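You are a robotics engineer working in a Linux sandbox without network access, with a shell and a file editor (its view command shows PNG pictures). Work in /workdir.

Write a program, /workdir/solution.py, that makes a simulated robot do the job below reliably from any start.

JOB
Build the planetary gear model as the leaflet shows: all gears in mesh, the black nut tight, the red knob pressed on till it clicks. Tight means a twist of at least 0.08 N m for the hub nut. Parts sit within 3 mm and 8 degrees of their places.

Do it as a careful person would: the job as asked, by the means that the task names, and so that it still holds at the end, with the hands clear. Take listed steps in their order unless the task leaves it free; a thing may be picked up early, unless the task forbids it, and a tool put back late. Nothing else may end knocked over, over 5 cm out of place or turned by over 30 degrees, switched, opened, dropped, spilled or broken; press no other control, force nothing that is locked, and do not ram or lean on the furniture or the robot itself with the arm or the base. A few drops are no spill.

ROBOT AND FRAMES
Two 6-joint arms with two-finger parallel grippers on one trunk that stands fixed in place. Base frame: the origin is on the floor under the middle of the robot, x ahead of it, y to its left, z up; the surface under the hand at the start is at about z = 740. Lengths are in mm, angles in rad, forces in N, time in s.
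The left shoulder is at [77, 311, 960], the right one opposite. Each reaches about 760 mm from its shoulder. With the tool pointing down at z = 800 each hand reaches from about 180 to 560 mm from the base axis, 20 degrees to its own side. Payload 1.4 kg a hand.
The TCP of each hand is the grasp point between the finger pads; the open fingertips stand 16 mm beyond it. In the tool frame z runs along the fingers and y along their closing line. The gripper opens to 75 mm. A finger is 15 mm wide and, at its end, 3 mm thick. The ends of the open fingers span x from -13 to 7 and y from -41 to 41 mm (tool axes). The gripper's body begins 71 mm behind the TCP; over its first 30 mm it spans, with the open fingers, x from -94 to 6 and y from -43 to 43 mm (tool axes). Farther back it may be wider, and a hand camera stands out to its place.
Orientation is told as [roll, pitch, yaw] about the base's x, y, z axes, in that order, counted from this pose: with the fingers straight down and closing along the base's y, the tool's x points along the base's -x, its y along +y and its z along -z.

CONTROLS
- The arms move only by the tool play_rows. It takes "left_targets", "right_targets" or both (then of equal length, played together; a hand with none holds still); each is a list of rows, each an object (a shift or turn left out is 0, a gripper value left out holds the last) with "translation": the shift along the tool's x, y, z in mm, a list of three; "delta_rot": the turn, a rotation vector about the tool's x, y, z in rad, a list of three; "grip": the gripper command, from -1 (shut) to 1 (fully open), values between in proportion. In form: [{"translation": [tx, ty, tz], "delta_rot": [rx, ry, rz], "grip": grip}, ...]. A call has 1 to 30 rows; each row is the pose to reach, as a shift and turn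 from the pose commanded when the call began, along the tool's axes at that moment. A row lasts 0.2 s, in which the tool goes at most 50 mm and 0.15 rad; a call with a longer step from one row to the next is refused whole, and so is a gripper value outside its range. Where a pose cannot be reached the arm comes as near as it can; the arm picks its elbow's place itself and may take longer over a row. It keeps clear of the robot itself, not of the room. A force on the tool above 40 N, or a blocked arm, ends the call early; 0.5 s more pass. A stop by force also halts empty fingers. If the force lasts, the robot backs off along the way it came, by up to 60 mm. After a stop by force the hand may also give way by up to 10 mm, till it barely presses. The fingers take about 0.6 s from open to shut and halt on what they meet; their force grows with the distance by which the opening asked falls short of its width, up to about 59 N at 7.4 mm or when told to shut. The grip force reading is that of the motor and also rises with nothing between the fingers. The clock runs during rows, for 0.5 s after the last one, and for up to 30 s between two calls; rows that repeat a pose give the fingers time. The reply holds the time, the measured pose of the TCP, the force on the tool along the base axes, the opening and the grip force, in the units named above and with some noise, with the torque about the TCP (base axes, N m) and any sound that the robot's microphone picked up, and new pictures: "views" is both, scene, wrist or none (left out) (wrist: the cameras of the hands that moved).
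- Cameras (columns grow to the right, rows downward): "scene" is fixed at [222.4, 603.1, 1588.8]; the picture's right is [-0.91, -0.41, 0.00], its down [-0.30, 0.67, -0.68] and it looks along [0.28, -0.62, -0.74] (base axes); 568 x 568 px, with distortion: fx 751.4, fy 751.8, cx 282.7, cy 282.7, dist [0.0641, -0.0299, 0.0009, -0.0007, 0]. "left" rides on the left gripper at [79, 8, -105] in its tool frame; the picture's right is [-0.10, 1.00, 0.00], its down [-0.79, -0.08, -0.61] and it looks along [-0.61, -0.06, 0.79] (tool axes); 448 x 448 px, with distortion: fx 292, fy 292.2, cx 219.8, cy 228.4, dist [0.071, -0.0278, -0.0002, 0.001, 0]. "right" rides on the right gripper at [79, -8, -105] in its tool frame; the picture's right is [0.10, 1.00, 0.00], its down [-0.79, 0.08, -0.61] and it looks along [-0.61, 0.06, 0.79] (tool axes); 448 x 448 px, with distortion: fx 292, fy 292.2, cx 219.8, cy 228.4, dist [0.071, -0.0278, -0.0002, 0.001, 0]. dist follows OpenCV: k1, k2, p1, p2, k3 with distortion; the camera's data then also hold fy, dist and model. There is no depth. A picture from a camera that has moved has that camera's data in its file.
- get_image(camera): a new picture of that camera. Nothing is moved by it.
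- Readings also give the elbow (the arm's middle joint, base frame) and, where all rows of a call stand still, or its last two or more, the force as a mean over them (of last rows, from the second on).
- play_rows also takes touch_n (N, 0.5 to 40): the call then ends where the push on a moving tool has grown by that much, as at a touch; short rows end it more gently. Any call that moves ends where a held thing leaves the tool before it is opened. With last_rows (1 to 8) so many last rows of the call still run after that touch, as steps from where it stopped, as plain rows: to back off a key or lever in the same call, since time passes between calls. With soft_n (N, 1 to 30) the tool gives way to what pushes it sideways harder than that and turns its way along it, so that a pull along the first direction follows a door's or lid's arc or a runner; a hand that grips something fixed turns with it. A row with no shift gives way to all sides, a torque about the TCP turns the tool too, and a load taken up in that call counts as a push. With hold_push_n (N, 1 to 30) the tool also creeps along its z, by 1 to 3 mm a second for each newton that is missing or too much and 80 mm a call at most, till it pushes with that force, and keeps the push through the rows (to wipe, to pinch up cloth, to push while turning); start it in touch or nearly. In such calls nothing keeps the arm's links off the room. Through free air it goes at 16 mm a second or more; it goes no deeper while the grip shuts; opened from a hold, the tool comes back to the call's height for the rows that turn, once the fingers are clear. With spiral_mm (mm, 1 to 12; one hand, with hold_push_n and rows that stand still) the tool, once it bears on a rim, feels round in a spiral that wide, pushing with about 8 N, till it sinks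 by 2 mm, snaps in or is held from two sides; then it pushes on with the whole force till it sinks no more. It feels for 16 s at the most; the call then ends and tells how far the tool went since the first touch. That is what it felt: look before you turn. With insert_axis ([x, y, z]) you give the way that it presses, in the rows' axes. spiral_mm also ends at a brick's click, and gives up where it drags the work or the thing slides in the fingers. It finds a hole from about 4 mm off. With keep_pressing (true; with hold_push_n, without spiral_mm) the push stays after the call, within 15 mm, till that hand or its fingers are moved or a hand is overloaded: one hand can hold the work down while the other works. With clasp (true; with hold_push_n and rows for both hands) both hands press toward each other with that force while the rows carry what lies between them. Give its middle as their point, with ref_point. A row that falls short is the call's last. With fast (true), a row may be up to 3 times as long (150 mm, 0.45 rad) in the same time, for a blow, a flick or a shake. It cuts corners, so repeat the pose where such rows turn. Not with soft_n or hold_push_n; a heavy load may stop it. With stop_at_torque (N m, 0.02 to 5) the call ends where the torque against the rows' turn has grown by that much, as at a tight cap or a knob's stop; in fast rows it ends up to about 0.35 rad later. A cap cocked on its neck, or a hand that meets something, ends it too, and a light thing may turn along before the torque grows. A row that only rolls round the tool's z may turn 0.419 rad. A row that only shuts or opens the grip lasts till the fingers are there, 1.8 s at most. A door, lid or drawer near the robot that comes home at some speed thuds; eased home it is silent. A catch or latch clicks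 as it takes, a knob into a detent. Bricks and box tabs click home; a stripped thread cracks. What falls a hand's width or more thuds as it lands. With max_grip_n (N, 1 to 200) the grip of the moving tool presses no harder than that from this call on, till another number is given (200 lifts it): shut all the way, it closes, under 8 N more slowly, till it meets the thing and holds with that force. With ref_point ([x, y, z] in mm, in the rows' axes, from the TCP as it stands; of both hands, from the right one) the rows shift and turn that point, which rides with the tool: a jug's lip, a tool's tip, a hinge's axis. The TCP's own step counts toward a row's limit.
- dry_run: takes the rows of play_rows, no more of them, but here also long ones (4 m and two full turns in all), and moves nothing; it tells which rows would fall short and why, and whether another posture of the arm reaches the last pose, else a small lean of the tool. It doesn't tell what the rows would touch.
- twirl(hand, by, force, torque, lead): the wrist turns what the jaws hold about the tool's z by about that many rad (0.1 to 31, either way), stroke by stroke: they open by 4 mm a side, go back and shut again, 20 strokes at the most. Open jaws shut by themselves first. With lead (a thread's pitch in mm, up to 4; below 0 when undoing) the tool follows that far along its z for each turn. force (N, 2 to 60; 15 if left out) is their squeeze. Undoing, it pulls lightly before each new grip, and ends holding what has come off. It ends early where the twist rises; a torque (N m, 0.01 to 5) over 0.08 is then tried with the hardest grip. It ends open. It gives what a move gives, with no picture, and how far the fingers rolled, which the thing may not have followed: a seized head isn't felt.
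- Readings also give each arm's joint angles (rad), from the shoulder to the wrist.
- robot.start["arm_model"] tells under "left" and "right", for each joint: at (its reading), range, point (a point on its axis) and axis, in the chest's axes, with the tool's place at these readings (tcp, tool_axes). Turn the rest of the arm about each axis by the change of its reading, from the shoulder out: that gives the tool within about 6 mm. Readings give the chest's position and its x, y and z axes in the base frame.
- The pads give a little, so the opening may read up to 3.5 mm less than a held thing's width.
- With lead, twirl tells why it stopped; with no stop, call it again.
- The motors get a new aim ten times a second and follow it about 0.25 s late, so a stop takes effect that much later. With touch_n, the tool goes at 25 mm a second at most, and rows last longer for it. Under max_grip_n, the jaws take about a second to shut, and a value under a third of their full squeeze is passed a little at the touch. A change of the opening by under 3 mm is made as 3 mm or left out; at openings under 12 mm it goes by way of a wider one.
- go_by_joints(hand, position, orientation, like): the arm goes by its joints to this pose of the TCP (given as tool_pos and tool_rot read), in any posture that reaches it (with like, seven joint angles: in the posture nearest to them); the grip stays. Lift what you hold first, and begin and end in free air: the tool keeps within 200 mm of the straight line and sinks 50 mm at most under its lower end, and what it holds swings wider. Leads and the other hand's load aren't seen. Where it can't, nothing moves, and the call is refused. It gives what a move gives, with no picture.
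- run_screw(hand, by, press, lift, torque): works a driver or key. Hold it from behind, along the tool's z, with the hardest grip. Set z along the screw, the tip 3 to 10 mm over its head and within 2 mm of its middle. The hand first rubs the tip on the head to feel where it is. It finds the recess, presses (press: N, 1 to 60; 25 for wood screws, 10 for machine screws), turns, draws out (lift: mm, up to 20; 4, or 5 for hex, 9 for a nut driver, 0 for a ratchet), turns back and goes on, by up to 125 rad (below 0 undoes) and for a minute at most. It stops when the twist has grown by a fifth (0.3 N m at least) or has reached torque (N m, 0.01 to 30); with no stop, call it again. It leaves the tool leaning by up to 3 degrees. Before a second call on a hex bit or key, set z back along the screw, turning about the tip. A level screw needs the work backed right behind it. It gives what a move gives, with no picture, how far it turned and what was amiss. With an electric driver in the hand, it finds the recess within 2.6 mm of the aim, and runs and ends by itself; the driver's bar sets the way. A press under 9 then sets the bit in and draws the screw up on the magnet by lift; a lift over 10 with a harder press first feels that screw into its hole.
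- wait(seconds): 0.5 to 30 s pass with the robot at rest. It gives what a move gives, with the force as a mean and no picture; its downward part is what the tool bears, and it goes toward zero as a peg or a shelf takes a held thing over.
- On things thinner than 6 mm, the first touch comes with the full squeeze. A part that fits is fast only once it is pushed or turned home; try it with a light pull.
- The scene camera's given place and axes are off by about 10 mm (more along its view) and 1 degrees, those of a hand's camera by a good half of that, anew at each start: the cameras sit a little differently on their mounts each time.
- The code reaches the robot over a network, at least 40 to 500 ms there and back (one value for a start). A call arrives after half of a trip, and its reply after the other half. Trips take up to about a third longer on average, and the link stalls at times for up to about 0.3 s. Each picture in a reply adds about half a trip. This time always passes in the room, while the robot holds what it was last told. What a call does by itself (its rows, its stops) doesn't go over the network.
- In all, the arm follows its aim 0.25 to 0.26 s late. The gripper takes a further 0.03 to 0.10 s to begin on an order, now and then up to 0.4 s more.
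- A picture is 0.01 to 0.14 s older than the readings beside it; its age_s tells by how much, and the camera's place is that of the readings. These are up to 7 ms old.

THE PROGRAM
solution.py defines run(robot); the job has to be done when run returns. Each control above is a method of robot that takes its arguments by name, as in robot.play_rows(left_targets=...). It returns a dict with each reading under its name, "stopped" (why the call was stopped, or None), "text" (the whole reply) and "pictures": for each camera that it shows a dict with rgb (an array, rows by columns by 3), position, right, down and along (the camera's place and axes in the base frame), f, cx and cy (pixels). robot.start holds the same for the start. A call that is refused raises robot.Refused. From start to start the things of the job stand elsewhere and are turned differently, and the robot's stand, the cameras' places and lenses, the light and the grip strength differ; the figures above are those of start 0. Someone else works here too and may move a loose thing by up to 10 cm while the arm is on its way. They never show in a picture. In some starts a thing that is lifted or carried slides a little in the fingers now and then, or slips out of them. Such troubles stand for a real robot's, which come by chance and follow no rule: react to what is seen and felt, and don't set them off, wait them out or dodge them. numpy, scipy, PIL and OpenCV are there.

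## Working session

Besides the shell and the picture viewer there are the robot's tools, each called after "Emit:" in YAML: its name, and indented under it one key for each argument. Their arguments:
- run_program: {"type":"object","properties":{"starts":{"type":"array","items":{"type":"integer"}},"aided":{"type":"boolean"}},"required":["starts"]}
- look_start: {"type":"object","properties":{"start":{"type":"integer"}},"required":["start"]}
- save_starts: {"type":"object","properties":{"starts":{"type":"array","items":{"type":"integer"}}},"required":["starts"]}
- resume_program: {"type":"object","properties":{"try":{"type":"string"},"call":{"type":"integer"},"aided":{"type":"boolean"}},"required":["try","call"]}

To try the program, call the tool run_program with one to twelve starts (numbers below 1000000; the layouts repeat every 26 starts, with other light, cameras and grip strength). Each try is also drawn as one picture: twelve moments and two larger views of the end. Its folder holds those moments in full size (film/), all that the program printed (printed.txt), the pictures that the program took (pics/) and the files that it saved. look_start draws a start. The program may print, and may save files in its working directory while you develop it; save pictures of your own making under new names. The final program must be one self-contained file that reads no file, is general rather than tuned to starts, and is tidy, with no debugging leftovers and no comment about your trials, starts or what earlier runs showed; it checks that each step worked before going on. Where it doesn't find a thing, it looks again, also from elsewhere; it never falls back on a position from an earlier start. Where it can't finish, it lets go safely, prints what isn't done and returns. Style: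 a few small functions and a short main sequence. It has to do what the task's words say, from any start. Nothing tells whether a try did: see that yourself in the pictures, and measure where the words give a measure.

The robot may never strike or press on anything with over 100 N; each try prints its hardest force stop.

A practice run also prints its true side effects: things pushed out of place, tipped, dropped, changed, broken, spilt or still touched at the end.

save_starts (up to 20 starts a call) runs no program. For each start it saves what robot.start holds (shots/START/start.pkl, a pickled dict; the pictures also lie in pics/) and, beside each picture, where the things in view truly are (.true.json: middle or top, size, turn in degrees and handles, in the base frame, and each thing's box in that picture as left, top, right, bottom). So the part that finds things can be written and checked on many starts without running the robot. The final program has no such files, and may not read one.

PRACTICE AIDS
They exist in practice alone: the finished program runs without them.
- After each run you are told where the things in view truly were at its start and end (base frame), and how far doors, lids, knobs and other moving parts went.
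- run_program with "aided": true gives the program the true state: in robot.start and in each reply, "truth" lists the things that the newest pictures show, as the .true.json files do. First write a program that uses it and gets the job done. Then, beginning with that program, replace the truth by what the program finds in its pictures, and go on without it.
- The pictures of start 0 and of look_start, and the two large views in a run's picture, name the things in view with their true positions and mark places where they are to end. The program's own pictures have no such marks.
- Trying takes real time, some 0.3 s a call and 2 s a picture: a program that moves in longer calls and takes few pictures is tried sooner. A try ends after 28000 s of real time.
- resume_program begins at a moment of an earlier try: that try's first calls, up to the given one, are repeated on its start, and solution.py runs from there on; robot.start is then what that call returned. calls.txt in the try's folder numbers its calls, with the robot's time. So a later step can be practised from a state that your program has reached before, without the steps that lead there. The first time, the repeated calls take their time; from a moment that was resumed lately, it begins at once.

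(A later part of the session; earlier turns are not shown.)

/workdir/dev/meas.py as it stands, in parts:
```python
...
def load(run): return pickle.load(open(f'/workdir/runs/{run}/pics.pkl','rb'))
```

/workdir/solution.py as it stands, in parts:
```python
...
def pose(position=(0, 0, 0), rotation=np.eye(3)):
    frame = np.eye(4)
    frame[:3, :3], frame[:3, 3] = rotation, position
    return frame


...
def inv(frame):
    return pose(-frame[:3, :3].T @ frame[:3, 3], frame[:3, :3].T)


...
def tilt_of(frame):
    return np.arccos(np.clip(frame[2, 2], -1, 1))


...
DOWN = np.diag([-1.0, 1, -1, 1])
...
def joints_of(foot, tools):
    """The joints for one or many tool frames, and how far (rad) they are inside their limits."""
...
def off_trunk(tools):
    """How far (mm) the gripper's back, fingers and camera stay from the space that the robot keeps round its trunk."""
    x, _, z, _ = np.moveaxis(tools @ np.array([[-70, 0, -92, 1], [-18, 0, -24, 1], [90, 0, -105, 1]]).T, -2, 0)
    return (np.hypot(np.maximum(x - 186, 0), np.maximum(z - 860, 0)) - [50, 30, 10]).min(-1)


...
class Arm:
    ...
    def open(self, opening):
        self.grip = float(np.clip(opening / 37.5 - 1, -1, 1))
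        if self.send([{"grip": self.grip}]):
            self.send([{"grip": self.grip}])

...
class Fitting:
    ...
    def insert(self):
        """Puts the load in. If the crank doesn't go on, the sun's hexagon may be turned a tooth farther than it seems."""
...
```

Emit:
run_program:
  starts: [100,101,102,103,104,105,106,107,108,109,110,111]

```text
start 100: the program ran to its end; ended at 1559 s after 762 calls; force stops 0; side effects: none; picture: runs/036_start100/film.png
truly, at the start (base frame, mm): gear base middle [401.0, 51.0, 772.0], turned 97.0 degrees; ball bearing middle [460.0, 262.0, 755.0], turned -90.0 degrees; planet gear middle [662.0, 160.0, 748.0], turned 63.0 degrees; ball bearing middle [460.0, 210.0, 755.0], turned -90.0 degrees; planet gear middle [600.0, 35.0, 748.0], turned -167.0 degrees; ball bearing middle [460.0, 158.0, 755.0], turned -90.0 degrees; planet gear middle [668.0, 21.0, 748.0], turned -107.0 degrees; sun gear middle [402.0, 224.0, 758.0], turned -128.0 degrees; ring gear middle [633.0, -110.0, 747.0], turned -164.0 degrees; three-armed keeper middle [605.0, 279.0, 744.0], turned 98.0 degrees; crank arm middle [541.0, 40.0, 750.0], turned 90.0 degrees; hub nut middle [555.0, -270.0, 747.0], turned -101.0 degrees; crank knob middle [514.0, -126.0, 749.0], turned -163.0 degrees
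truly, at the end (base frame, mm): gear base middle [404.0, 49.0, 772.0], turned 94.0 degrees; planet gear middle [367.0, 47.0, 763.0], turned -38.0 degrees; planet gear middle [423.0, 19.0, 763.0], turned -99.0 degrees; planet gear middle [420.0, 81.0, 763.0], turned 80.0 degrees; sun gear middle [404.0, 49.0, 772.0], turned -164.0 degrees; ring gear middle [404.0, 49.0, 761.0], turned -111.0 degrees; three-armed keeper middle [390.0, 49.0, 775.0], turned 93.0 degrees; crank arm middle [387.0, 66.0, 790.0], turned 134.0 degrees; hub nut middle [404.0, 49.0, 799.0], turned -53.0 degrees; crank knob middle [367.0, 87.0, 802.0], turned 75.0 degrees
The twist on the nut has risen by 0.62 N m.
The model is built.

start 101: the program ran to its end; ended at 1742 s after 860 calls; force stops 0; side effects: none; picture: runs/036_start101/film.png
truly, at the start (base frame, mm): gear base middle [525.0, -2.0, 772.0], turned -94.0 degrees; ball bearing middle [460.0, 212.0, 755.0], turned -90.0 degrees; planet gear middle [641.0, 289.0, 748.0], turned 125.0 degrees; ball bearing middle [460.0, 160.0, 755.0], turned -90.0 degrees; planet gear middle [688.0, 0.0, 748.0], turned -124.0 degrees; ball bearing middle [460.0, 108.0, 755.0], turned -90.0 degrees; planet gear middle [335.0, 113.0, 748.0], turned -63.0 degrees; sun gear middle [501.0, 326.0, 758.0], turned 127.0 degrees; ring gear middle [576.0, -231.0, 747.0], turned 62.0 degrees; three-armed keeper middle [598.0, 174.0, 744.0], turned 92.0 degrees; crank arm middle [333.0, -104.0, 750.0], turned 157.0 degrees; hub nut middle [442.0, -151.0, 747.0], turned 145.0 degrees; crank knob middle [420.0, -95.0, 749.0], turned 94.0 degrees
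truly, at the end (base frame, mm): gear base middle [370.0, 435.0, 772.0], turned -29.0 degrees; planet gear middle [388.0, 467.0, 763.0], turned 135.0 degrees; planet gear middle [389.0, 404.0, 763.0], turned -78.0 degrees; planet gear middle [334.0, 435.0, 763.0], turned -16.0 degrees; sun gear middle [371.0, 435.0, 772.0], turned 168.0 degrees; ring gear middle [370.0, 435.0, 761.0], turned -165.0 degrees; three-armed keeper middle [357.0, 435.0, 775.0], turned 91.0 degrees; crank arm middle [355.0, 417.0, 790.0], turned -131.0 degrees; hub nut middle [370.0, 435.0, 799.0], turned -80.0 degrees; crank knob middle [336.0, 395.0, 802.0], turned -59.0 degrees
The twist on the nut has risen by 0.64 N m.
Setback: the fingers don't get round the knob
Setback: the fingers don't get round the knob
The model is built.

start 102: the program ran to its end; ended at 1531 s after 818 calls; force stops 0; side effects: none; picture: runs/036_start102/film.png
truly, at the start (base frame, mm): gear base middle [569.0, -79.0, 772.0], turned -79.0 degrees; ball bearing middle [460.0, 212.0, 755.0], turned -90.0 degrees; planet gear middle [326.0, 76.0, 748.0], turned -79.0 degrees; ball bearing middle [460.0, 160.0, 755.0], turned -90.0 degrees; planet gear middle [427.0, -119.0, 748.0], turned 48.0 degrees; ball bearing middle [460.0, 108.0, 755.0], turned -90.0 degrees; planet gear middle [500.0, 277.0, 748.0], turned 69.0 degrees; sun gear middle [580.0, 67.0, 758.0], turned -3.0 degrees; ring gear middle [586.0, -350.0, 747.0], turned -62.0 degrees; three-armed keeper middle [647.0, 221.0, 744.0], turned 50.0 degrees; crank arm middle [355.0, -156.0, 750.0], turned 90.0 degrees; hub nut middle [446.0, -4.0, 747.0], turned 155.0 degrees; crank knob middle [468.0, -342.0,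 749.0], turned -108.0 degrees
truly, at the end (base frame, mm): gear base middle [367.0, -475.0, 772.0], turned -151.0 degrees; planet gear middle [385.0, -444.0, 763.0], turned -75.0 degrees; planet gear middle [384.0, -506.0, 763.0], turned -13.0 degrees; planet gear middle [330.0, -474.0, 763.0], turned -162.0 degrees; sun gear middle [366.0, -474.0, 772.0], turned -140.0 degrees; ring gear middle [367.0, -475.0, 761.0], turned -46.0 degrees; three-armed keeper middle [373.0, -486.0, 775.0], turned -151.0 degrees; crank arm middle [389.0, -483.0, 790.0], turned -20.0 degrees; hub nut middle [367.0, -475.0, 799.0], turned 108.0 degrees; crank knob middle [416.0, -492.0, 802.0], turned -162.0 degrees
The twist on the nut has risen by 0.27 N m.
The model is built.

start 103: the program ran to its end; ended at 1540 s after 799 calls; force stops 0; side effects: none; picture: runs/036_start103/film.png
truly, at the start (base frame, mm): gear base middle [581.0, -114.0, 772.0], turned -84.0 degrees; ball bearing middle [460.0, 112.0, 755.0], turned -90.0 degrees; planet gear middle [609.0, 31.0, 748.0], turned 54.0 degrees; ball bearing middle [460.0, 60.0, 755.0], turned -90.0 degrees; planet gear middle [344.0, -28.0, 748.0], turned 151.0 degrees; ball bearing middle [460.0, 8.0, 755.0], turned -90.0 degrees; planet gear middle [669.0, -273.0, 748.0], turned 158.0 degrees; sun gear middle [473.0, -254.0, 758.0], turned -158.0 degrees; ring gear middle [651.0, -479.0, 747.0], turned 10.0 degrees; three-armed keeper middle [567.0, 167.0, 744.0], turned 82.0 degrees; crank arm middle [564.0, -360.0, 750.0], turned 9.0 degrees; hub nut middle [285.0, -218.0, 747.0], turned 156.0 degrees; crank knob middle [445.0, -190.0, 749.0], turned -29.0 degrees
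truly, at the end (base frame, mm): gear base middle [369.0, -454.0, 772.0], turned -124.0 degrees; planet gear middle [336.0, -470.0, 763.0], turned -79.0 degrees; planet gear middle [371.0, -418.0, 763.0], turned 158.0 degrees; planet gear middle [399.0, -474.0, 763.0], turned 100.0 degrees; sun gear middle [369.0, -454.0, 772.0], turned 164.0 degrees; ring gear middle [369.0, -454.0, 761.0], turned 71.0 degrees; three-armed keeper middle [369.0, -441.0, 775.0], turned -4.0 degrees; crank arm middle [392.0, -460.0, 790.0], turned -14.0 degrees; hub nut middle [369.0, -454.0, 799.0], turned 63.0 degrees; crank knob middle [420.0, -467.0, 802.0], turned -104.0 degrees
The twist on the nut has risen by 0.66 N m.
The model is built.

start 104: the program ran to its end; ended at 1473 s after 747 calls; force stops 0; side effects: none; picture: runs/036_start104/film.png
truly, at the start (base frame, mm): gear base middle [521.0, -78.0, 772.0], turned 89.0 degrees; ball bearing middle [460.0, 162.0, 755.0], turned -90.0 degrees; planet gear middle [659.0, -18.0, 748.0], turned -6.0 degrees; ball bearing middle [460.0, 110.0, 755.0], turned -90.0 degrees; planet gear middle [393.0, 223.0, 748.0], turned -34.0 degrees; ball bearing middle [460.0, 58.0, 755.0], turned -90.0 degrees; planet gear middle [543.0, 252.0, 748.0], turned 46.0 degrees; sun gear middle [646.0, 237.0, 758.0], turned 27.0 degrees; ring gear middle [529.0, -305.0, 747.0], turned -88.0 degrees; three-armed keeper middle [571.0, 97.0, 744.0], turned 71.0 degrees; crank arm middle [283.0, -109.0, 750.0], turned 23.0 degrees; hub nut middle [353.0, -162.0, 747.0], turned 11.0 degrees; crank knob middle [333.0, -370.0, 749.0], turned -165.0 degrees
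truly, at the end (base frame, mm): gear base middle [334.0, 19.0, 772.0], turned -90.0 degrees; planet gear middle [316.0, -12.0, 763.0], turned -73.0 degrees; planet gear middle [370.0, 19.0, 763.0], turned -43.0 degrees; planet gear middle [316.0, 51.0, 763.0], turned 75.0 degrees; sun gear middle [334.0, 19.0, 772.0], turned -17.0 degrees; ring gear middle [335.0, 20.0, 761.0], turned -34.0 degrees; three-armed keeper middle [327.0, 30.0, 775.0], turned 30.0 degrees; crank arm middle [352.0, 36.0, 790.0], turned 42.0 degrees; hub nut middle [334.0, 19.0, 799.0], turned 25.0 degrees; crank knob middle [373.0, 55.0, 802.0], turned -63.0 degrees
The twist on the nut has risen by 0.29 N m.
The model is built.

start 105: the program ran to its end; ended at 1550 s after 814 calls; force stops 0; side effects: none; picture: runs/036_start105/film.png
truly, at the start (base frame, mm): gear base middle [354.0, -185.0, 772.0], turned -160.0 degrees; ball bearing middle [460.0, 112.0, 755.0], turned -90.0 degrees; planet gear middle [630.0, -82.0, 748.0], turned 90.0 degrees; ball bearing middle [460.0, 60.0, 755.0], turned -90.0 degrees; planet gear middle [559.0, 204.0, 748.0], turned -173.0 degrees; ball bearing middle [460.0, 8.0, 755.0], turned -90.0 degrees; planet gear middle [369.0, 7.0, 748.0], turned -162.0 degrees; sun gear middle [363.0, 162.0, 758.0], turned 169.0 degrees; ring gear middle [587.0, -298.0, 747.0], turned 30.0 degrees; three-armed keeper middle [601.0, 50.0, 744.0], turned 107.0 degrees; crank arm middle [712.0, -482.0, 750.0], turned 15.0 degrees; hub nut middle [625.0, -170.0, 747.0], turned 130.0 degrees; crank knob middle [528.0, -121.0, 749.0], turned 139.0 degrees
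truly, at the end (base frame, mm): gear base middle [355.0, -183.0, 772.0], turned -166.0 degrees; planet gear middle [381.0, -158.0, 763.0], turned 85.0 degrees; planet gear middle [320.0, -173.0, 763.0], turned -4.0 degrees; planet gear middle [364.0, -218.0, 763.0], turned 86.0 degrees; sun gear middle [355.0, -183.0, 772.0], turned 91.0 degrees; ring gear middle [355.0, -183.0, 761.0], turned -12.0 degrees; three-armed keeper middle [342.0, -179.0, 775.0], turned 74.0 degrees; crank arm middle [376.0, -171.0, 791.0], turned 30.0 degrees; hub nut middle [355.0, -183.0, 799.0], turned 114.0 degrees; crank knob middle [401.0, -157.0, 803.0], turned 111.0 degrees
The twist on the nut has risen by 0.65 N m.
The model is built.

start 106: the program ran to its end; ended at 1825 s after 805 calls; force stops 0; side effects: none; picture: runs/036_start106/film.png
truly, at the start (base frame, mm): gear base middle [355.0, -198.0, 772.0], turned 115.0 degrees; ball bearing middle [460.0, 162.0, 755.0], turned -90.0 degrees; planet gear middle [382.0, 20.0, 748.0], turned 52.0 degrees; ball bearing middle [460.0, 126.0, 752.0], turned -92.0 degrees; planet gear middle [670.0, -52.0, 748.0], turned -171.0 degrees; ball bearing middle [467.0, 79.0, 748.0], turned -84.0 degrees; planet gear middle [533.0, 59.0, 748.0], turned 7.0 degrees; sun gear middle [455.0, -27.0, 758.0], turned 113.0 degrees; ring gear middle [619.0, -185.0, 747.0], turned -19.0 degrees; three-armed keeper middle [636.0, 127.0, 744.0], turned 83.0 degrees; crank arm middle [488.0, -113.0, 750.0], turned 100.0 degrees; hub nut middle [631.0, -384.0, 747.0], turned 114.0 degrees; crank knob middle [499.0, -275.0, 749.0], turned 172.0 degrees
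truly, at the end (base frame, mm): gear base middle [356.0, -198.0, 772.0], turned 110.0 degrees; planet gear middle [322.0, -210.0, 763.0], turned 70.0 degrees; planet gear middle [362.0, -163.0, 763.0], turned -113.0 degrees; planet gear middle [383.0, -221.0, 763.0], turned -81.0 degrees; sun gear middle [355.0, -198.0, 772.0], turned 150.0 degrees; ring gear middle [356.0, -199.0, 761.0], turned 56.0 degrees; three-armed keeper middle [358.0, -186.0, 775.0], turned -10.0 degrees; crank arm middle [376.0, -186.0, 790.0], turned 30.0 degrees; hub nut middle [356.0, -198.0, 799.0], turned 135.0 degrees; crank knob middle [401.0, -171.0, 802.0], turned 95.0 degrees
Setback: the bearing isn't where it was
Setback: the bearing isn't where it was
The twist on the nut has risen by 0.62 N m.
The model is built.

start 107: the program ran to its end; ended at 1624 s after 773 calls; force stops 0; side effects: none; picture: runs/036_start107/film.png
truly, at the start (base frame, mm): gear base middle [327.0, 45.0, 772.0], turned 162.0 degrees; ball bearing middle [466.0, 299.0, 752.0], turned -85.0 degrees; planet gear middle [563.0, 365.0, 748.0], turned -8.0 degrees; ball bearing middle [460.0, 260.0, 755.0], turned -90.0 degrees; planet gear middle [632.0, 412.0, 748.0], turned 4.0 degrees; ball bearing middle [460.0, 208.0, 755.0], turned -90.0 degrees; planet gear middle [621.0, -34.0, 748.0], turned 80.0 degrees; sun gear middle [623.0, 125.0, 758.0], turned -141.0 degrees; ring gear middle [613.0, -176.0, 747.0], turned 17.0 degrees; three-armed keeper middle [551.0, 241.0, 744.0], turned 87.0 degrees; crank arm middle [534.0, 27.0, 750.0], turned 146.0 degrees; hub nut middle [400.0, -107.0, 747.0], turned 124.0 degrees; crank knob middle [370.0, -220.0, 749.0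], turned -80.0 degrees
truly, at the end (base frame, mm): gear base middle [331.0, 58.0, 772.0], turned 150.0 degrees; planet gear middle [367.0, 58.0, 763.0], turned 47.0 degrees; planet gear middle [313.0, 89.0, 763.0], turned -76.0 degrees; planet gear middle [313.0, 27.0, 763.0], turned 45.0 degrees; sun gear middle [330.0, 58.0, 772.0], turned -164.0 degrees; ring gear middle [331.0, 58.0, 761.0], turned 105.0 degrees; three-armed keeper middle [324.0, 69.0, 775.0], turned 30.0 degrees; crank arm middle [347.0, 41.0, 790.0], turned -45.0 degrees; hub nut middle [331.0, 58.0, 799.0], turned 123.0 degrees; crank knob middle [368.0, 21.0, 802.0], turned -133.0 degrees
The twist on the nut has risen by 0.43 N m.
The model is built.

start 108: the program ran to its end; ended at 1537 s after 773 calls; force stops 0; side effects: none; picture: runs/036_start108/film.png
truly, at the start (base frame, mm): gear base middle [562.0, -8.0, 772.0], turned 146.0 degrees; ball bearing middle [460.0, 262.0, 755.0], turned -90.0 degrees; planet gear middle [357.0, 170.0, 748.0], turned -108.0 degrees; ball bearing middle [460.0, 210.0, 755.0], turned -90.0 degrees; planet gear middle [331.0, 267.0, 748.0], turned -103.0 degrees; ball bearing middle [460.0, 158.0, 755.0], turned -90.0 degrees; planet gear middle [407.0, 11.0, 748.0], turned -66.0 degrees; sun gear middle [507.0, 316.0, 758.0], turned -112.0 degrees; ring gear middle [448.0, -363.0, 747.0], turned -157.0 degrees; three-armed keeper middle [638.0, 257.0, 744.0], turned 90.0 degrees; crank arm middle [331.0, -108.0, 750.0], turned 126.0 degrees; hub nut middle [573.0, -232.0, 747.0], turned -178.0 degrees; crank knob middle [531.0, -187.0, 749.0], turned 102.0 degrees
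truly, at the end (base frame, mm): gear base middle [365.0, 455.0, 772.0], turned -151.0 degrees; planet gear middle [384.0, 485.0, 763.0], turned -51.0 degrees; planet gear middle [383.0, 423.0, 763.0], turned -139.0 degrees; planet gear middle [329.0, 455.0, 763.0], turned -20.0 degrees; sun gear middle [365.0, 454.0, 772.0], turned -72.0 degrees; ring gear middle [366.0, 455.0, 761.0], turned -47.0 degrees; three-armed keeper middle [352.0, 455.0, 775.0], turned 89.0 degrees; crank arm middle [350.0, 436.0, 790.0], turned -132.0 degrees; hub nut middle [365.0, 455.0, 799.0], turned 45.0 degrees; crank knob middle [330.0, 415.0, 802.0], turned -60.0 degrees
Setback: stopped in row 7 (right hand): the held thing left the tool; the commanded pose is now the measured one
Setback: stopped in row 6 (right hand): the held thing left the tool; the commanded pose is now the measured one
The twist on the nut has risen by 0.57 N m.
The model is built.

start 109: the program ran to its end; ended at 1485 s after 778 calls; force stops 0; side effects: none; picture: runs/036_start109/film.png
truly, at the start (base frame, mm): gear base middle [388.0, -272.0, 772.0], turned 85.0 degrees; ball bearing middle [460.0, 162.0, 755.0], turned -90.0 degrees; planet gear middle [366.0, 120.0, 748.0], turned -129.0 degrees; ball bearing middle [460.0, 110.0, 755.0], turned -90.0 degrees; planet gear middle [411.0, 230.0, 748.0], turned -111.0 degrees; ball bearing middle [460.0, 58.0, 755.0], turned -90.0 degrees; planet gear middle [390.0, -134.0, 748.0], turned -164.0 degrees; sun gear middle [284.0, 87.0, 758.0], turned 94.0 degrees; ring gear middle [708.0, -388.0, 747.0], turned 29.0 degrees; three-armed keeper middle [612.0, 133.0, 744.0], turned 105.0 degrees; crank arm middle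 [535.0, -126.0, 750.0], turned 179.0 degrees; hub nut middle [440.0, -386.0, 747.0], turned -98.0 degrees; crank knob middle [555.0, -172.0, 749.0], turned -110.0 degrees
truly, at the end (base frame, mm): gear base middle [389.0, -271.0, 772.0], turned 81.0 degrees; planet gear middle [353.0, -265.0, 763.0], turned -86.0 degrees; planet gear middle [411.0, -243.0, 763.0], turned -175.0 degrees; planet gear middle [402.0, -304.0, 763.0], turned 124.0 degrees; sun gear middle [389.0, -271.0, 772.0], turned 38.0 degrees; ring gear middle [389.0, -271.0, 761.0], turned 6.0 degrees; three-armed keeper middle [376.0, -269.0, 775.0], turned 82.0 degrees; crank arm middle [367.0, -262.0, 791.0], turned 159.0 degrees; hub nut middle [389.0, -271.0, 799.0], turned -47.0 degrees; crank knob middle [341.0, -251.0, 803.0], turned -67.0 degrees
Setback: the planet isn't where it was
The twist on the nut has risen by 0.68 N m.
The model is built.

start 110: the program ran to its end; ended at 1737 s after 814 calls; force stops 0; side effects: none; picture: runs/036_start110/film.png
truly, at the start (base frame, mm): gear base middle [635.0, 28.0, 772.0], turned 0.0 degrees; ball bearing middle [515.0, 248.0, 752.0], turned -90.0 degrees; planet gear middle [683.0, 175.0, 748.0], turned -73.0 degrees; ball bearing middle [510.0, 210.0, 755.0], turned -90.0 degrees; planet gear middle [566.0, 270.0, 748.0], turned -92.0 degrees; ball bearing middle [510.0, 158.0, 755.0], turned -90.0 degrees; planet gear middle [410.0, -3.0, 748.0], turned 54.0 degrees; sun gear middle [384.0, 95.0, 758.0], turned -4.0 degrees; ring gear middle [627.0, -191.0, 747.0], turned -165.0 degrees; three-armed keeper middle [691.0, 280.0, 744.0], turned 91.0 degrees; crank arm middle [461.0, -198.0,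 750.0], turned -149.0 degrees; hub nut middle [473.0, 3.0, 747.0], turned -32.0 degrees; crank knob middle [585.0, -334.0, 749.0], turned -163.0 degrees
truly, at the end (base frame, mm): gear base middle [389.0, 411.0, 772.0], turned 87.0 degrees; planet gear middle [405.0, 378.0, 763.0], turned -80.0 degrees; planet gear middle [353.0, 413.0, 763.0], turned -170.0 degrees; planet gear middle [409.0, 441.0, 763.0], turned 131.0 degrees; sun gear middle [390.0, 411.0, 772.0], turned 43.0 degrees; ring gear middle [389.0, 410.0, 761.0], turned 21.0 degrees; three-armed keeper middle [376.0, 412.0, 775.0], turned 86.0 degrees; crank arm middle [407.0, 427.0, 791.0], turned 43.0 degrees; hub nut middle [389.0, 411.0, 799.0], turned -68.0 degrees; crank knob middle [429.0, 446.0, 803.0], turned -63.0 degrees
The twist on the nut has risen by 0.63 N m.
The model is built.

start 111: the program ran to its end; ended at 1402 s after 760 calls; force stops 0; side effects: none; picture: runs/036_start111/film.png
truly, at the start (base frame, mm): gear base middle [629.0, 42.0, 772.0], turned -79.0 degrees; ball bearing middle [460.0, 312.0, 755.0], turned -90.0 degrees; planet gear middle [605.0, 414.0, 748.0], turned -142.0 degrees; ball bearing middle [460.0, 260.0, 755.0], turned -90.0 degrees; planet gear middle [341.0, 80.0, 748.0], turned 36.0 degrees; ball bearing middle [460.0, 208.0, 755.0], turned -90.0 degrees; planet gear middle [574.0, 178.0, 748.0], turned -83.0 degrees; sun gear middle [447.0, 100.0, 758.0], turned -31.0 degrees; ring gear middle [639.0, -178.0, 747.0], turned -94.0 degrees; three-armed keeper middle [560.0, 292.0, 744.0], turned 61.0 degrees; crank arm middle [467.0, -209.0, 750.0], turned 153.0 degrees; hub nut middle [472.0, -96.0, 747.0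], turned -174.0 degrees; crank knob middle [376.0, -89.0, 749.0], turned 131.0 degrees
truly, at the end (base frame, mm): gear base middle [350.0, 476.0, 772.0], turned -1.0 degrees; planet gear middle [351.0, 512.0, 763.0], turned -107.0 degrees; planet gear middle [381.0, 457.0, 763.0], turned 42.0 degrees; planet gear middle [318.0, 458.0, 763.0], turned -138.0 degrees; sun gear middle [350.0, 476.0, 772.0], turned 16.0 degrees; ring gear middle [350.0, 476.0, 761.0], turned 84.0 degrees; three-armed keeper middle [339.0, 470.0, 775.0], turned 119.0 degrees; crank arm middle [327.0, 470.0, 791.0], turned -164.0 degrees; hub nut middle [350.0, 476.0, 799.0], turned -41.0 degrees; crank knob middle [299.0, 462.0, 803.0], turned -59.0 degrees
Setback: stopped in row 7 (left hand): the held thing left the tool; the commanded pose is now the measured one
The twist on the nut has risen by 0.46 N m.
The model is built.
```

```bash
cd /workdir/runs; cp ../solution.py ../dev/solution_036.py; ls 036_start101 036_start101/film; ls 036_start101/pics | wc -l;  ls 036_start101/pics | tail -5; tail -130 036_start101/calls.txt | awk '{printf "%s:%s:%s ", $1,$2,substr($4,1,4)}'; python - <<'E'
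from PIL import Image, ImageDraw
import glob
W=Image.new('RGB',(4*448,3*448))
for i,d in enumerate(sorted(glob.glob('/workdir/runs/036_*'))):
    f=sorted(glob.glob(d+'/pics/*.png'))[-1]
    im=Image.open(f).convert('RGB').crop((90,60,360,330)).resize((448,448),Image.LANCZOS); ImageDraw.Draw(im).text((4,4),d[-3:]+' '+f.split('/')[-1]); W.paste(im,((i%4)*448,(i//4)*448))
W.save('/workdir/view/a.png')
E
```

```text
036_start101:
calls.txt
film
film.png
pics
printed.txt
solution.py

036_start101/film:
00_0s.png
01_49s.png
02_105s.png
03_158s.png
04_247s.png
05_397s.png
06_622s.png
07_824s.png
08_1022s.png
09_1197s.png
10_1475s.png
11_1742s.png
434
918_left.png
920_left.json
920_left.png
924_left.json
924_left.png
731:1484.7:play 732:1486.0:play 733:1487.2:play 734:1488.5:play 735:1489.7:play 736:1491.0:play 737:1492.2:play 738:1493.5:play 739:1494.8:play 740:1496.0:play 741:1497.3:play 742:1498.6:play 743:1499.8:play 744:1501.2:play 745:1502.5:play 746:1503.7:play 747:1505.0:play 748:1506.5:play 749:1513.2:play 750:1515.2:play 751:1515.4:get_ 752:1519.2:play 753:1520.2:play 754:1521.5:play 755:1522.8:play 756:1524.2:play 757:1525.5:play 758:1526.8:play 759:1528.2:play 760:1529.2:play 761:1532.5:play 762:1532.6:get_ 763:1535.2:play 764:1536.3:play 765:1541.2:play 766:1541.3:get_ 767:1545.2:play 768:1547.2:play 769:1551.7:play 770:1551.8:get_ 771:1553.2:play 772:1554.7:play 773:1554.8:get_ 774:1558.1:play 775:1561.2:play 776:1564.3:play 777:1567.3:play 778:1568.4:play 779:1569.5:play 780:1571.8:play 781:1572.6:play 782:1574.5:play 783:1579.0:play 784:1580.9:play 785:1581.0:get_ 786:1584.4:play 787:1586.3:play 788:1590.8:play 789:1592.1:play 790:1592.2:get_ 791:1593.7:play 792:1595.2:play 793:1595.3:get_ 794:1598.7:play 795:1601.7:play 796:1604.8:play 797:1607.8:play 798:1608.9:play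 799:1610.0:play 800:1612.2:play 801:1613.1:play 802:1615.0:play 803:1619.5:play 804:1621.3:play 805:1621.5:get_ 806:1625.0:play 807:1626.8:play 808:1631.3:play 809:1632.6:play 810:1632.7:get_ 811:1634.1:play 812:1635.6:play 813:1635.8:get_ 814:1639.1:play 815:1642.1:play 816:1643.2:play 817:1645.3:play 818:1647.4:play 819:1653.5:play 820:1655.3:play 821:1655.5:get_ 822:1659.1:play 823:1660.2:play 824:1661.3:play 825:1663.7:play 826:1664.5:play 827:1666.2:play 828:1670.9:play 829:1672.8:play 830:1673.0:get_ 831:1676.3:play 832:1679.8:play 833:1680.0:get_ 834:1681.1:play 835:1682.7:play 836:1682.8:get_ 837:1686.1:play 838:1689.1:play 839:1690.2:play 840:1692.3:play 841:1694.2:play 842:1697.4:play 843:1697.6:get_ 844:1701.3:play 845:1701.5:get_ 846:1705.9:play 847:1706.0:get_ 848:1712.8:play 849:1712.9:get_ 850:1719.7:play 851:1719.9:get_ 852:1726.7:play 853:1726.8:get_ 854:1733.8:play 855:1734.0:get_ 856:1735.7:play 857:1736.7:play 858:1739.0:play 859:1739.2:get_ 860:1741.7:play 
```

View /workdir/view/a.png

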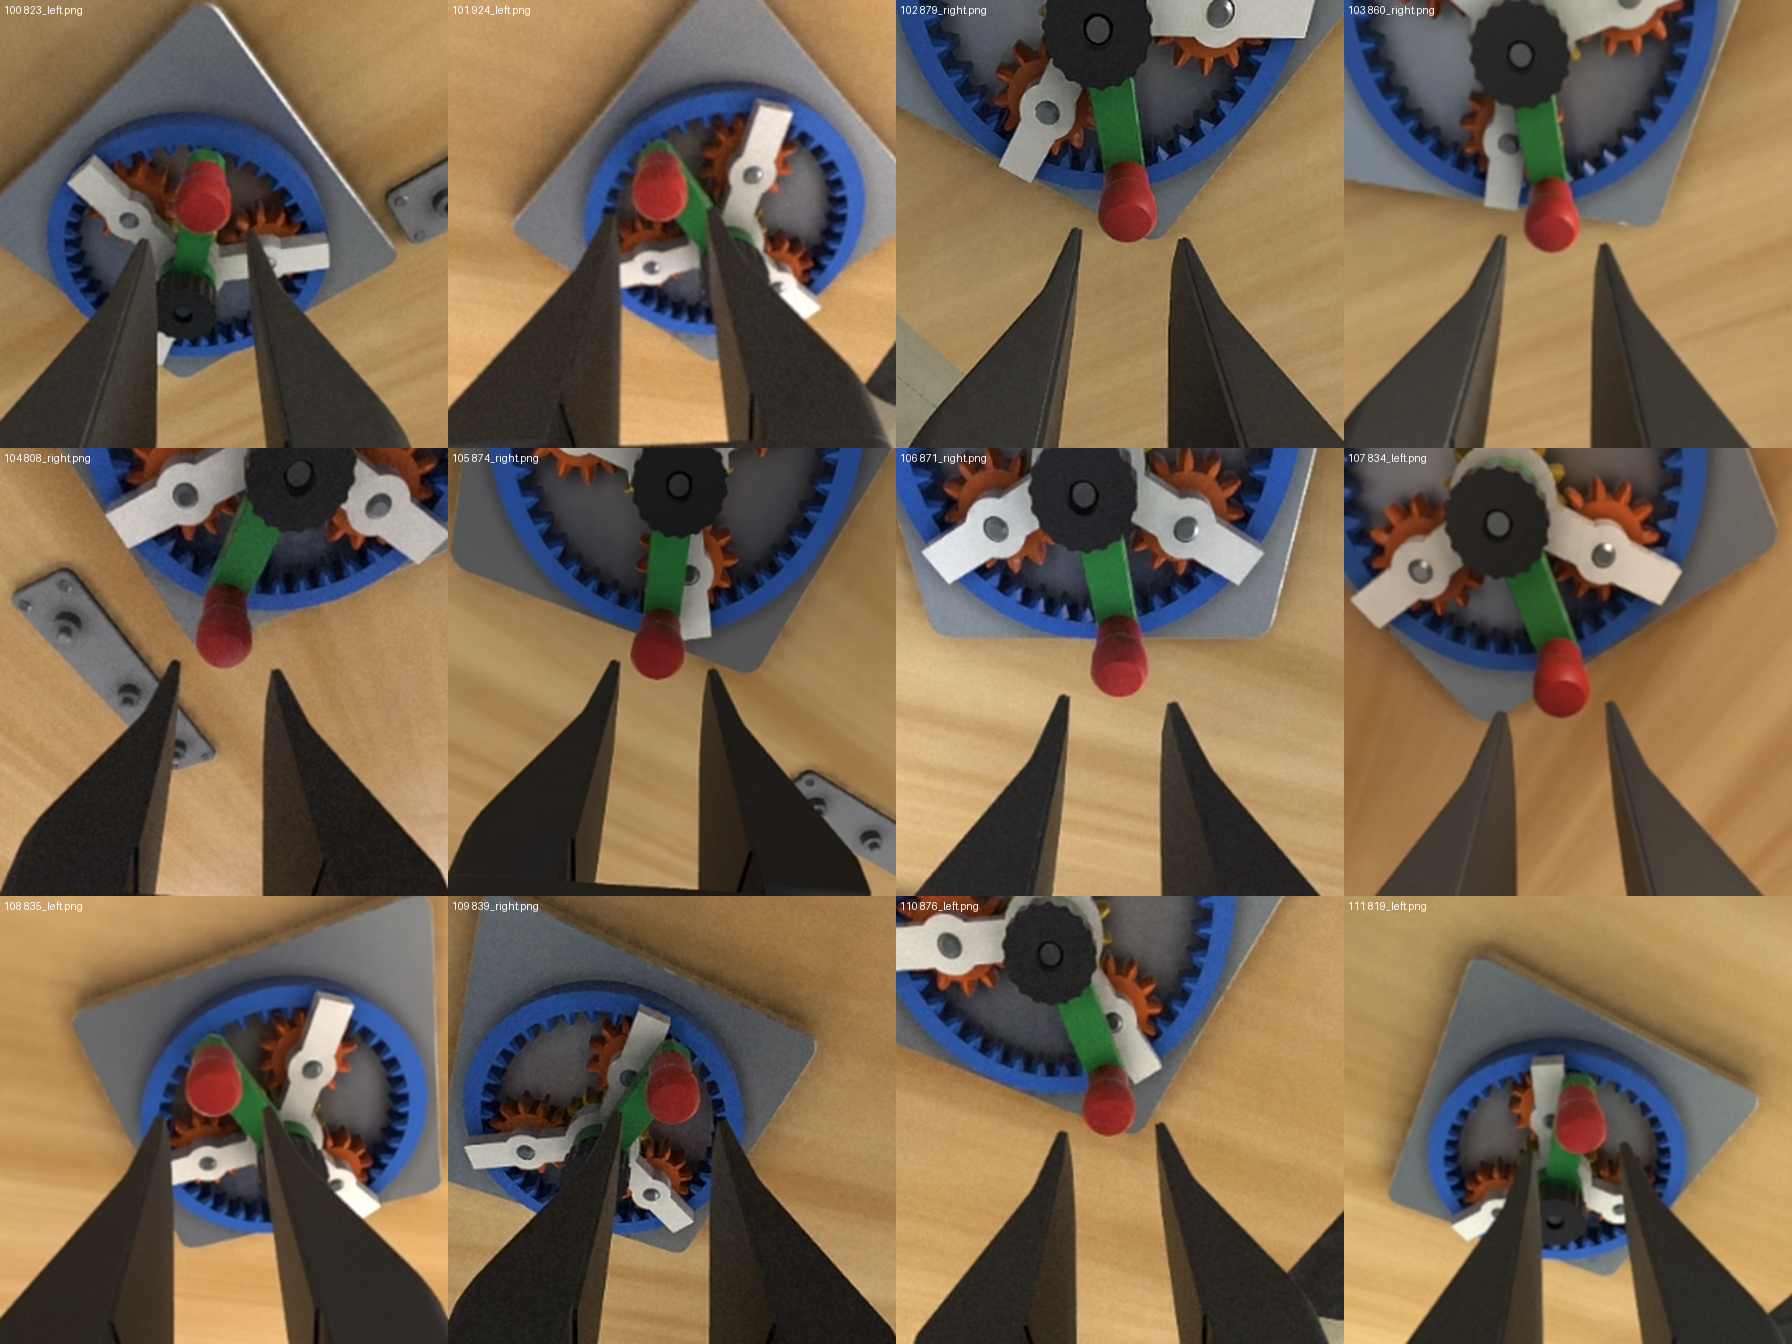

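```bash
cd /workdir/runs/036_start101; ls pics | grep png | tail -24 | tr '\n' ' '; cd /workdir/dev; cat > t33.py <<'E'
import json,glob,numpy as np,sys
sys.path.insert(0,'/workdir')
from solution import *
from PIL import Image, ImageDraw
np.set_printoptions(precision=2,suppress=True)
fs=sorted(glob.glob('/workdir/runs/036_start101/pics/*.png'))[-23:-8]
W=Image.new('RGB',(5*360,3*360))
mount=pose([79,8,-105],Rotation.from_matrix(np.c_[[-.1,1,0],[-.79,-.08,-.61],[-.61,-.06,.79]]).as_matrix())
mr=pose([79,-8,-105],Rotation.from_matrix(np.c_[[.1,1,0],[-.79,.08,-.61],[-.61,.06,.79]]).as_matrix())
for i,f in enumerate(fs):
    d=json.load(open(f[:-3]+'json'))
    if not i: print(d.keys())
    im=Image.open(f).convert('RGB').resize((360,360)); ImageDraw.Draw(im).text((4,4),f.split('/')[-1]); W.paste(im,((i%5)*360,(i//5)*360))
    try:
        left='left' in f
        t=pose(d['position'],Rotation.from_matrix(np.c_[d['right'],d['down'],d['along']]).as_matrix())@inv(mount if left else mr)
        print(f[-13:],t[:3,3],joints_of(np.array([60,300 if left else -300,960]),t),off_trunk(t),tilt_of(t@DOWN).round(2))
    except KeyError as e: print(e)
W.save('/workdir/view/a.png')
E
python t33.py
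```

```text
789_left.png 813_left.png 824_left.png 828_left.png 832_right.png 836_right.png 848_left.png 853_right.png 856_right.png 868_left.png 873_right.png 877_right.png 885_right.png 894_left.png 897_left.png 900_left.png 907_left.png 909_left.png 911_left.png 913_left.png 915_left.png 918_left.png 920_left.png 924_left.png dict_keys(['position', 'right', 'down', 'along', 'f', 'cx', 'cy', 'fy', 'dist', 'model', 'age_s'])
/813_left.png [375.97 436.57 817.79] (array([ 0.53,  0.4 ,  0.45, -0.84, -0.01,  1.88]), np.float64(0.12151730670552507)) 96.69300664294036 0.01
/824_left.png [374.9  436.59 816.34] (array([ 0.54,  0.41,  0.45, -0.85, -0.01,  1.88]), np.float64(0.11510771937487263)) 95.13669901254292 0.01
/828_left.png [375.94 412.71 855.73] (array([ 0.36,  0.51,  0.11, -0.61, -0.01,  0.08]), np.float64(0.510831829094012)) 139.70954442526303 0.02
832_right.png [ 411.1  -102.63  826.2 ] (array([ 0.16,  0.62,  0.37, -1.09,  0.67, -1.64]), np.float64(0.3570176417653681)) 185.47074669098936 0.68
836_right.png [ 415.89 -102.72  789.5 ] (array([ 0.15,  0.75,  0.37, -1.23,  0.73, -1.64]), np.float64(0.3597703273438604)) 189.2780704632665 0.73
/848_left.png [373.06 412.22 854.95] (array([ 0.36,  0.51,  0.13, -0.61, -0.01,  0.07]), np.float64(0.514286871927565)) 137.3881988663583 0.02
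853_right.png [ 416.54 -103.06  823.72] (array([ 0.15,  0.65,  0.35, -1.1 ,  0.69, -1.64]), np.float64(0.3648766985159819)) 190.70642856387406 0.7
856_right.png [ 419.43 -102.42  792.08] (array([ 0.15,  0.75,  0.36, -1.23,  0.73, -1.63]), np.float64(0.36747709175726473)) 193.05501781032518 0.74
/868_left.png [375.25 413.24 854.66] (array([ 0.36,  0.51,  0.12, -0.61, -0.01,  0.07]), np.float64(0.5140495870121705)) 138.39726391940889 0.02
873_right.png [ 418.19 -103.45  823.89] (array([ 0.15,  0.65,  0.36, -1.12,  0.7 , -1.63]), np.float64(0.3680388523766349)) 192.00927668705992 0.71
877_right.png [ 417.1  -103.74  788.93] (array([ 0.15,  0.75,  0.36, -1.21,  0.7 , -1.63]), np.float64(0.36917193309350904)) 191.3467851549113 0.71
885_right.png [292.92  57.34 803.29] (array([ 0.97,  0.44,  0.84, -2.22,  0.09,  0.08]), np.float64(0.35746004305641343)) 32.89874798790652 0.94
/894_left.png [375.39 412.27 854.97] (array([ 0.36,  0.51,  0.12, -0.61, -0.01,  0.07]), np.float64(0.5119398544805867)) 138.8087479186688 0.02
/897_left.png [302.02  63.8  827.58] (array([-0.76,  0.58,  0.13, -0.68, -0.02,  0.02]), np.float64(0.5790459146566568)) 82.38133970468624 0.04
/900_left.png [308.28  62.64 796.97] (array([-0.75,  0.64,  0.16, -0.79, -0.02,  0.02]), np.float64(0.689883720027949)) 62.21054831931363 0.02
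```

View /workdir/view/a.png

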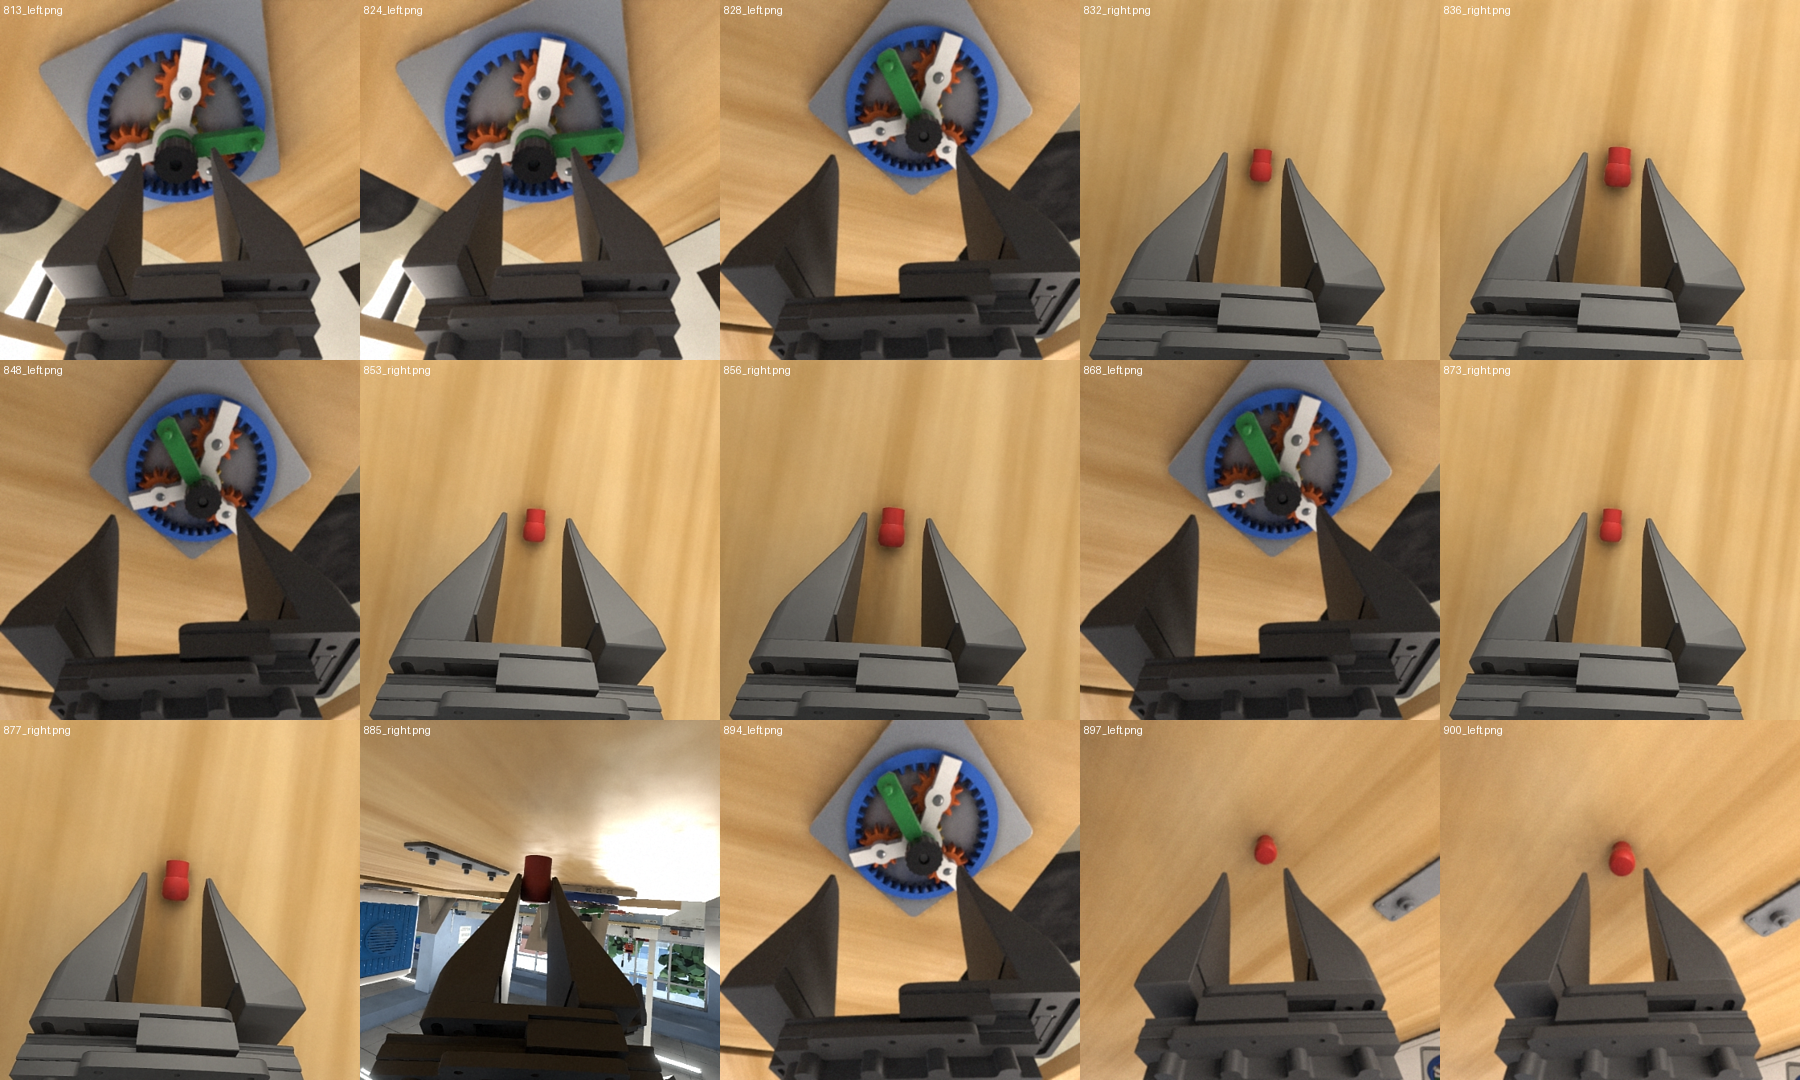

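```bash
cd /workdir; cat > solution.py <<'E'
def run(robot):
    print(robot.start["text"])
    robot.get_image(camera="right"); robot.get_image(camera="scene")
    print(robot.wait(seconds=1)["text"])
E
```

```text
(no output)
```

Emit:
resume_program:
  try: "036_start101"
  call: 777

```text
start 101: the program ran to its end; ended at 1570 s after 3 calls; force stops 0; side effects: none; picture: runs/037_start101/film.png
truly, at the start (base frame, mm): gear base middle [525.0, -2.0, 772.0], turned -94.0 degrees; ball bearing middle [460.0, 212.0, 755.0], turned -90.0 degrees; planet gear middle [641.0, 289.0, 748.0], turned 125.0 degrees; ball bearing middle [460.0, 160.0, 755.0], turned -90.0 degrees; planet gear middle [688.0, 0.0, 748.0], turned -124.0 degrees; ball bearing middle [460.0, 108.0, 755.0], turned -90.0 degrees; planet gear middle [335.0, 113.0, 748.0], turned -63.0 degrees; sun gear middle [501.0, 326.0, 758.0], turned 127.0 degrees; ring gear middle [576.0, -231.0, 747.0], turned 62.0 degrees; three-armed keeper middle [598.0, 174.0, 744.0], turned 92.0 degrees; crank arm middle [333.0, -104.0, 750.0], turned 157.0 degrees; hub nut middle [442.0, -151.0, 747.0], turned 145.0 degrees; crank knob middle [420.0, -95.0, 749.0], turned 94.0 degrees
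truly, at the end (base frame, mm): gear base middle [370.0, 435.0, 772.0], turned -29.0 degrees; ball bearing middle [387.0, 467.0, 758.0], turned -45.0 degrees; planet gear middle [388.0, 467.0, 763.0], turned 135.0 degrees; ball bearing middle [334.0, 435.0, 758.0], turned -89.0 degrees; planet gear middle [389.0, 404.0, 763.0], turned -78.0 degrees; ball bearing middle [388.0, 404.0, 758.0], turned -76.0 degrees; planet gear middle [334.0, 435.0, 763.0], turned -16.0 degrees; sun gear middle [371.0, 435.0, 772.0], turned 168.0 degrees; ring gear middle [370.0, 435.0, 761.0], turned -165.0 degrees; three-armed keeper middle [357.0, 435.0, 775.0], turned 91.0 degrees; crank arm middle [354.0, 418.0, 790.0], turned -133.0 degrees; hub nut middle [370.0, 435.0, 799.0], turned -80.0 degrees; crank knob middle [420.0, -95.0, 749.0], turned 94.0 degrees; leaflet middle [829.0, -40.0, 873.0], turned -90.0 degrees
time: 1567.3
left_tool_pos: [283.6, 450.0, 942.0]
left_tool_rot: [-0.005, 0.009, 0.651]
left_ft_force: [4.1, 1.9, 1.7]
left_torque: [0.03, -0.02, 0.03]
left_opening: 74.7
left_gripper_force: 0.1
left_joint angles: [-0.602, 0.173, 0.0, 1.789, 1.189, 1.566, 0.049]
left_elbow: [114.1, 337.0, 1220.1]
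right_tool_pos: [417.8, -104.6, 769.6]
right_tool_rot: [0.094, 0.782, -1.405]
right_ft_force: [-9.2, -2.5, 11.9]
right_torque: [-0.95, -0.21, -0.6]
right_opening: 33.3
right_gripper_force: 0.0
right_joint angles: [0.127, 0.845, 0.0, 1.92, 0.284, 0.789, 1.609]
right_elbow: [275.8, -272.0, 1135.0]
right joints allow a turn about the tool's z of: [0.349, -3.84]
chest position: [-0.2, 0.2, 959.9]
chest axes: [[1.0, 0.0, 0.0002], [0.0, 1.0, 0.0], [-0.0002, 0.0, 1.0]]
time: 1569.4
left_tool_pos: [283.6, 450.0, 942.0]
left_tool_rot: [-0.005, 0.009, 0.651]
left_ft_force: [5.0, 2.6, 1.3]
left_mean force: [4.16, 1.96, 1.16]
left_torque: [0.02, -0.06, 0.05]
left_opening: 74.7
left_gripper_force: 0.0
left_joint angles: [-0.602, 0.173, 0.0, 1.789, 1.189, 1.566, 0.049]
left_elbow: [114.1, 337.0, 1220.1]
right_tool_pos: [417.8, -104.6, 769.6]
right_tool_rot: [0.094, 0.782, -1.405]
right_ft_force: [-9.8, -2.8, 11.9]
right_mean force: [-9.54, -2.29, 11.49]
right_torque: [-0.92, -0.26, -0.61]
right_opening: 33.3
right_gripper_force: 0.1
right_joint angles: [0.127, 0.845, 0.0, 1.92, 0.284, 0.789, 1.609]
right_elbow: [275.8, -272.0, 1135.0]
chest position: [-0.2, 0.2, 959.9]
chest axes: [[1.0, 0.0, 0.0002], [0.0, 1.0, 0.0], [-0.0002, 0.0, 1.0]]
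```

```bash
cd /workdir; cp dev/solution_036.py solution.py; ls runs/037_start101/film runs/037_start101/pics; python - <<'E'
from PIL import Image
import glob
a=Image.open(sorted(glob.glob('/workdir/runs/037_start101/film/*'))[-1]).convert('RGB').crop((120,0,520,400)).resize((900,900),Image.LANCZOS)
b=Image.open(sorted(glob.glob('/workdir/runs/037_start101/pics/*right.png'))[-1]).convert('RGB').resize((900,900),Image.LANCZOS)
W=Image.new('RGB',(1800,900)); W.paste(a,(0,0)); W.paste(b,(900,0)); W.save('/workdir/view/a.png')
E
```

```text
runs/037_start101/film:
00_0s.png
01_49s.png
02_93s.png
03_158s.png
04_247s.png
05_397s.png
06_557s.png
07_777s.png
08_969s.png
09_1197s.png
10_1400s.png
11_1570s.png

runs/037_start101/pics:
842_right.json
842_right.png
843_scene.json
843_scene.png
```

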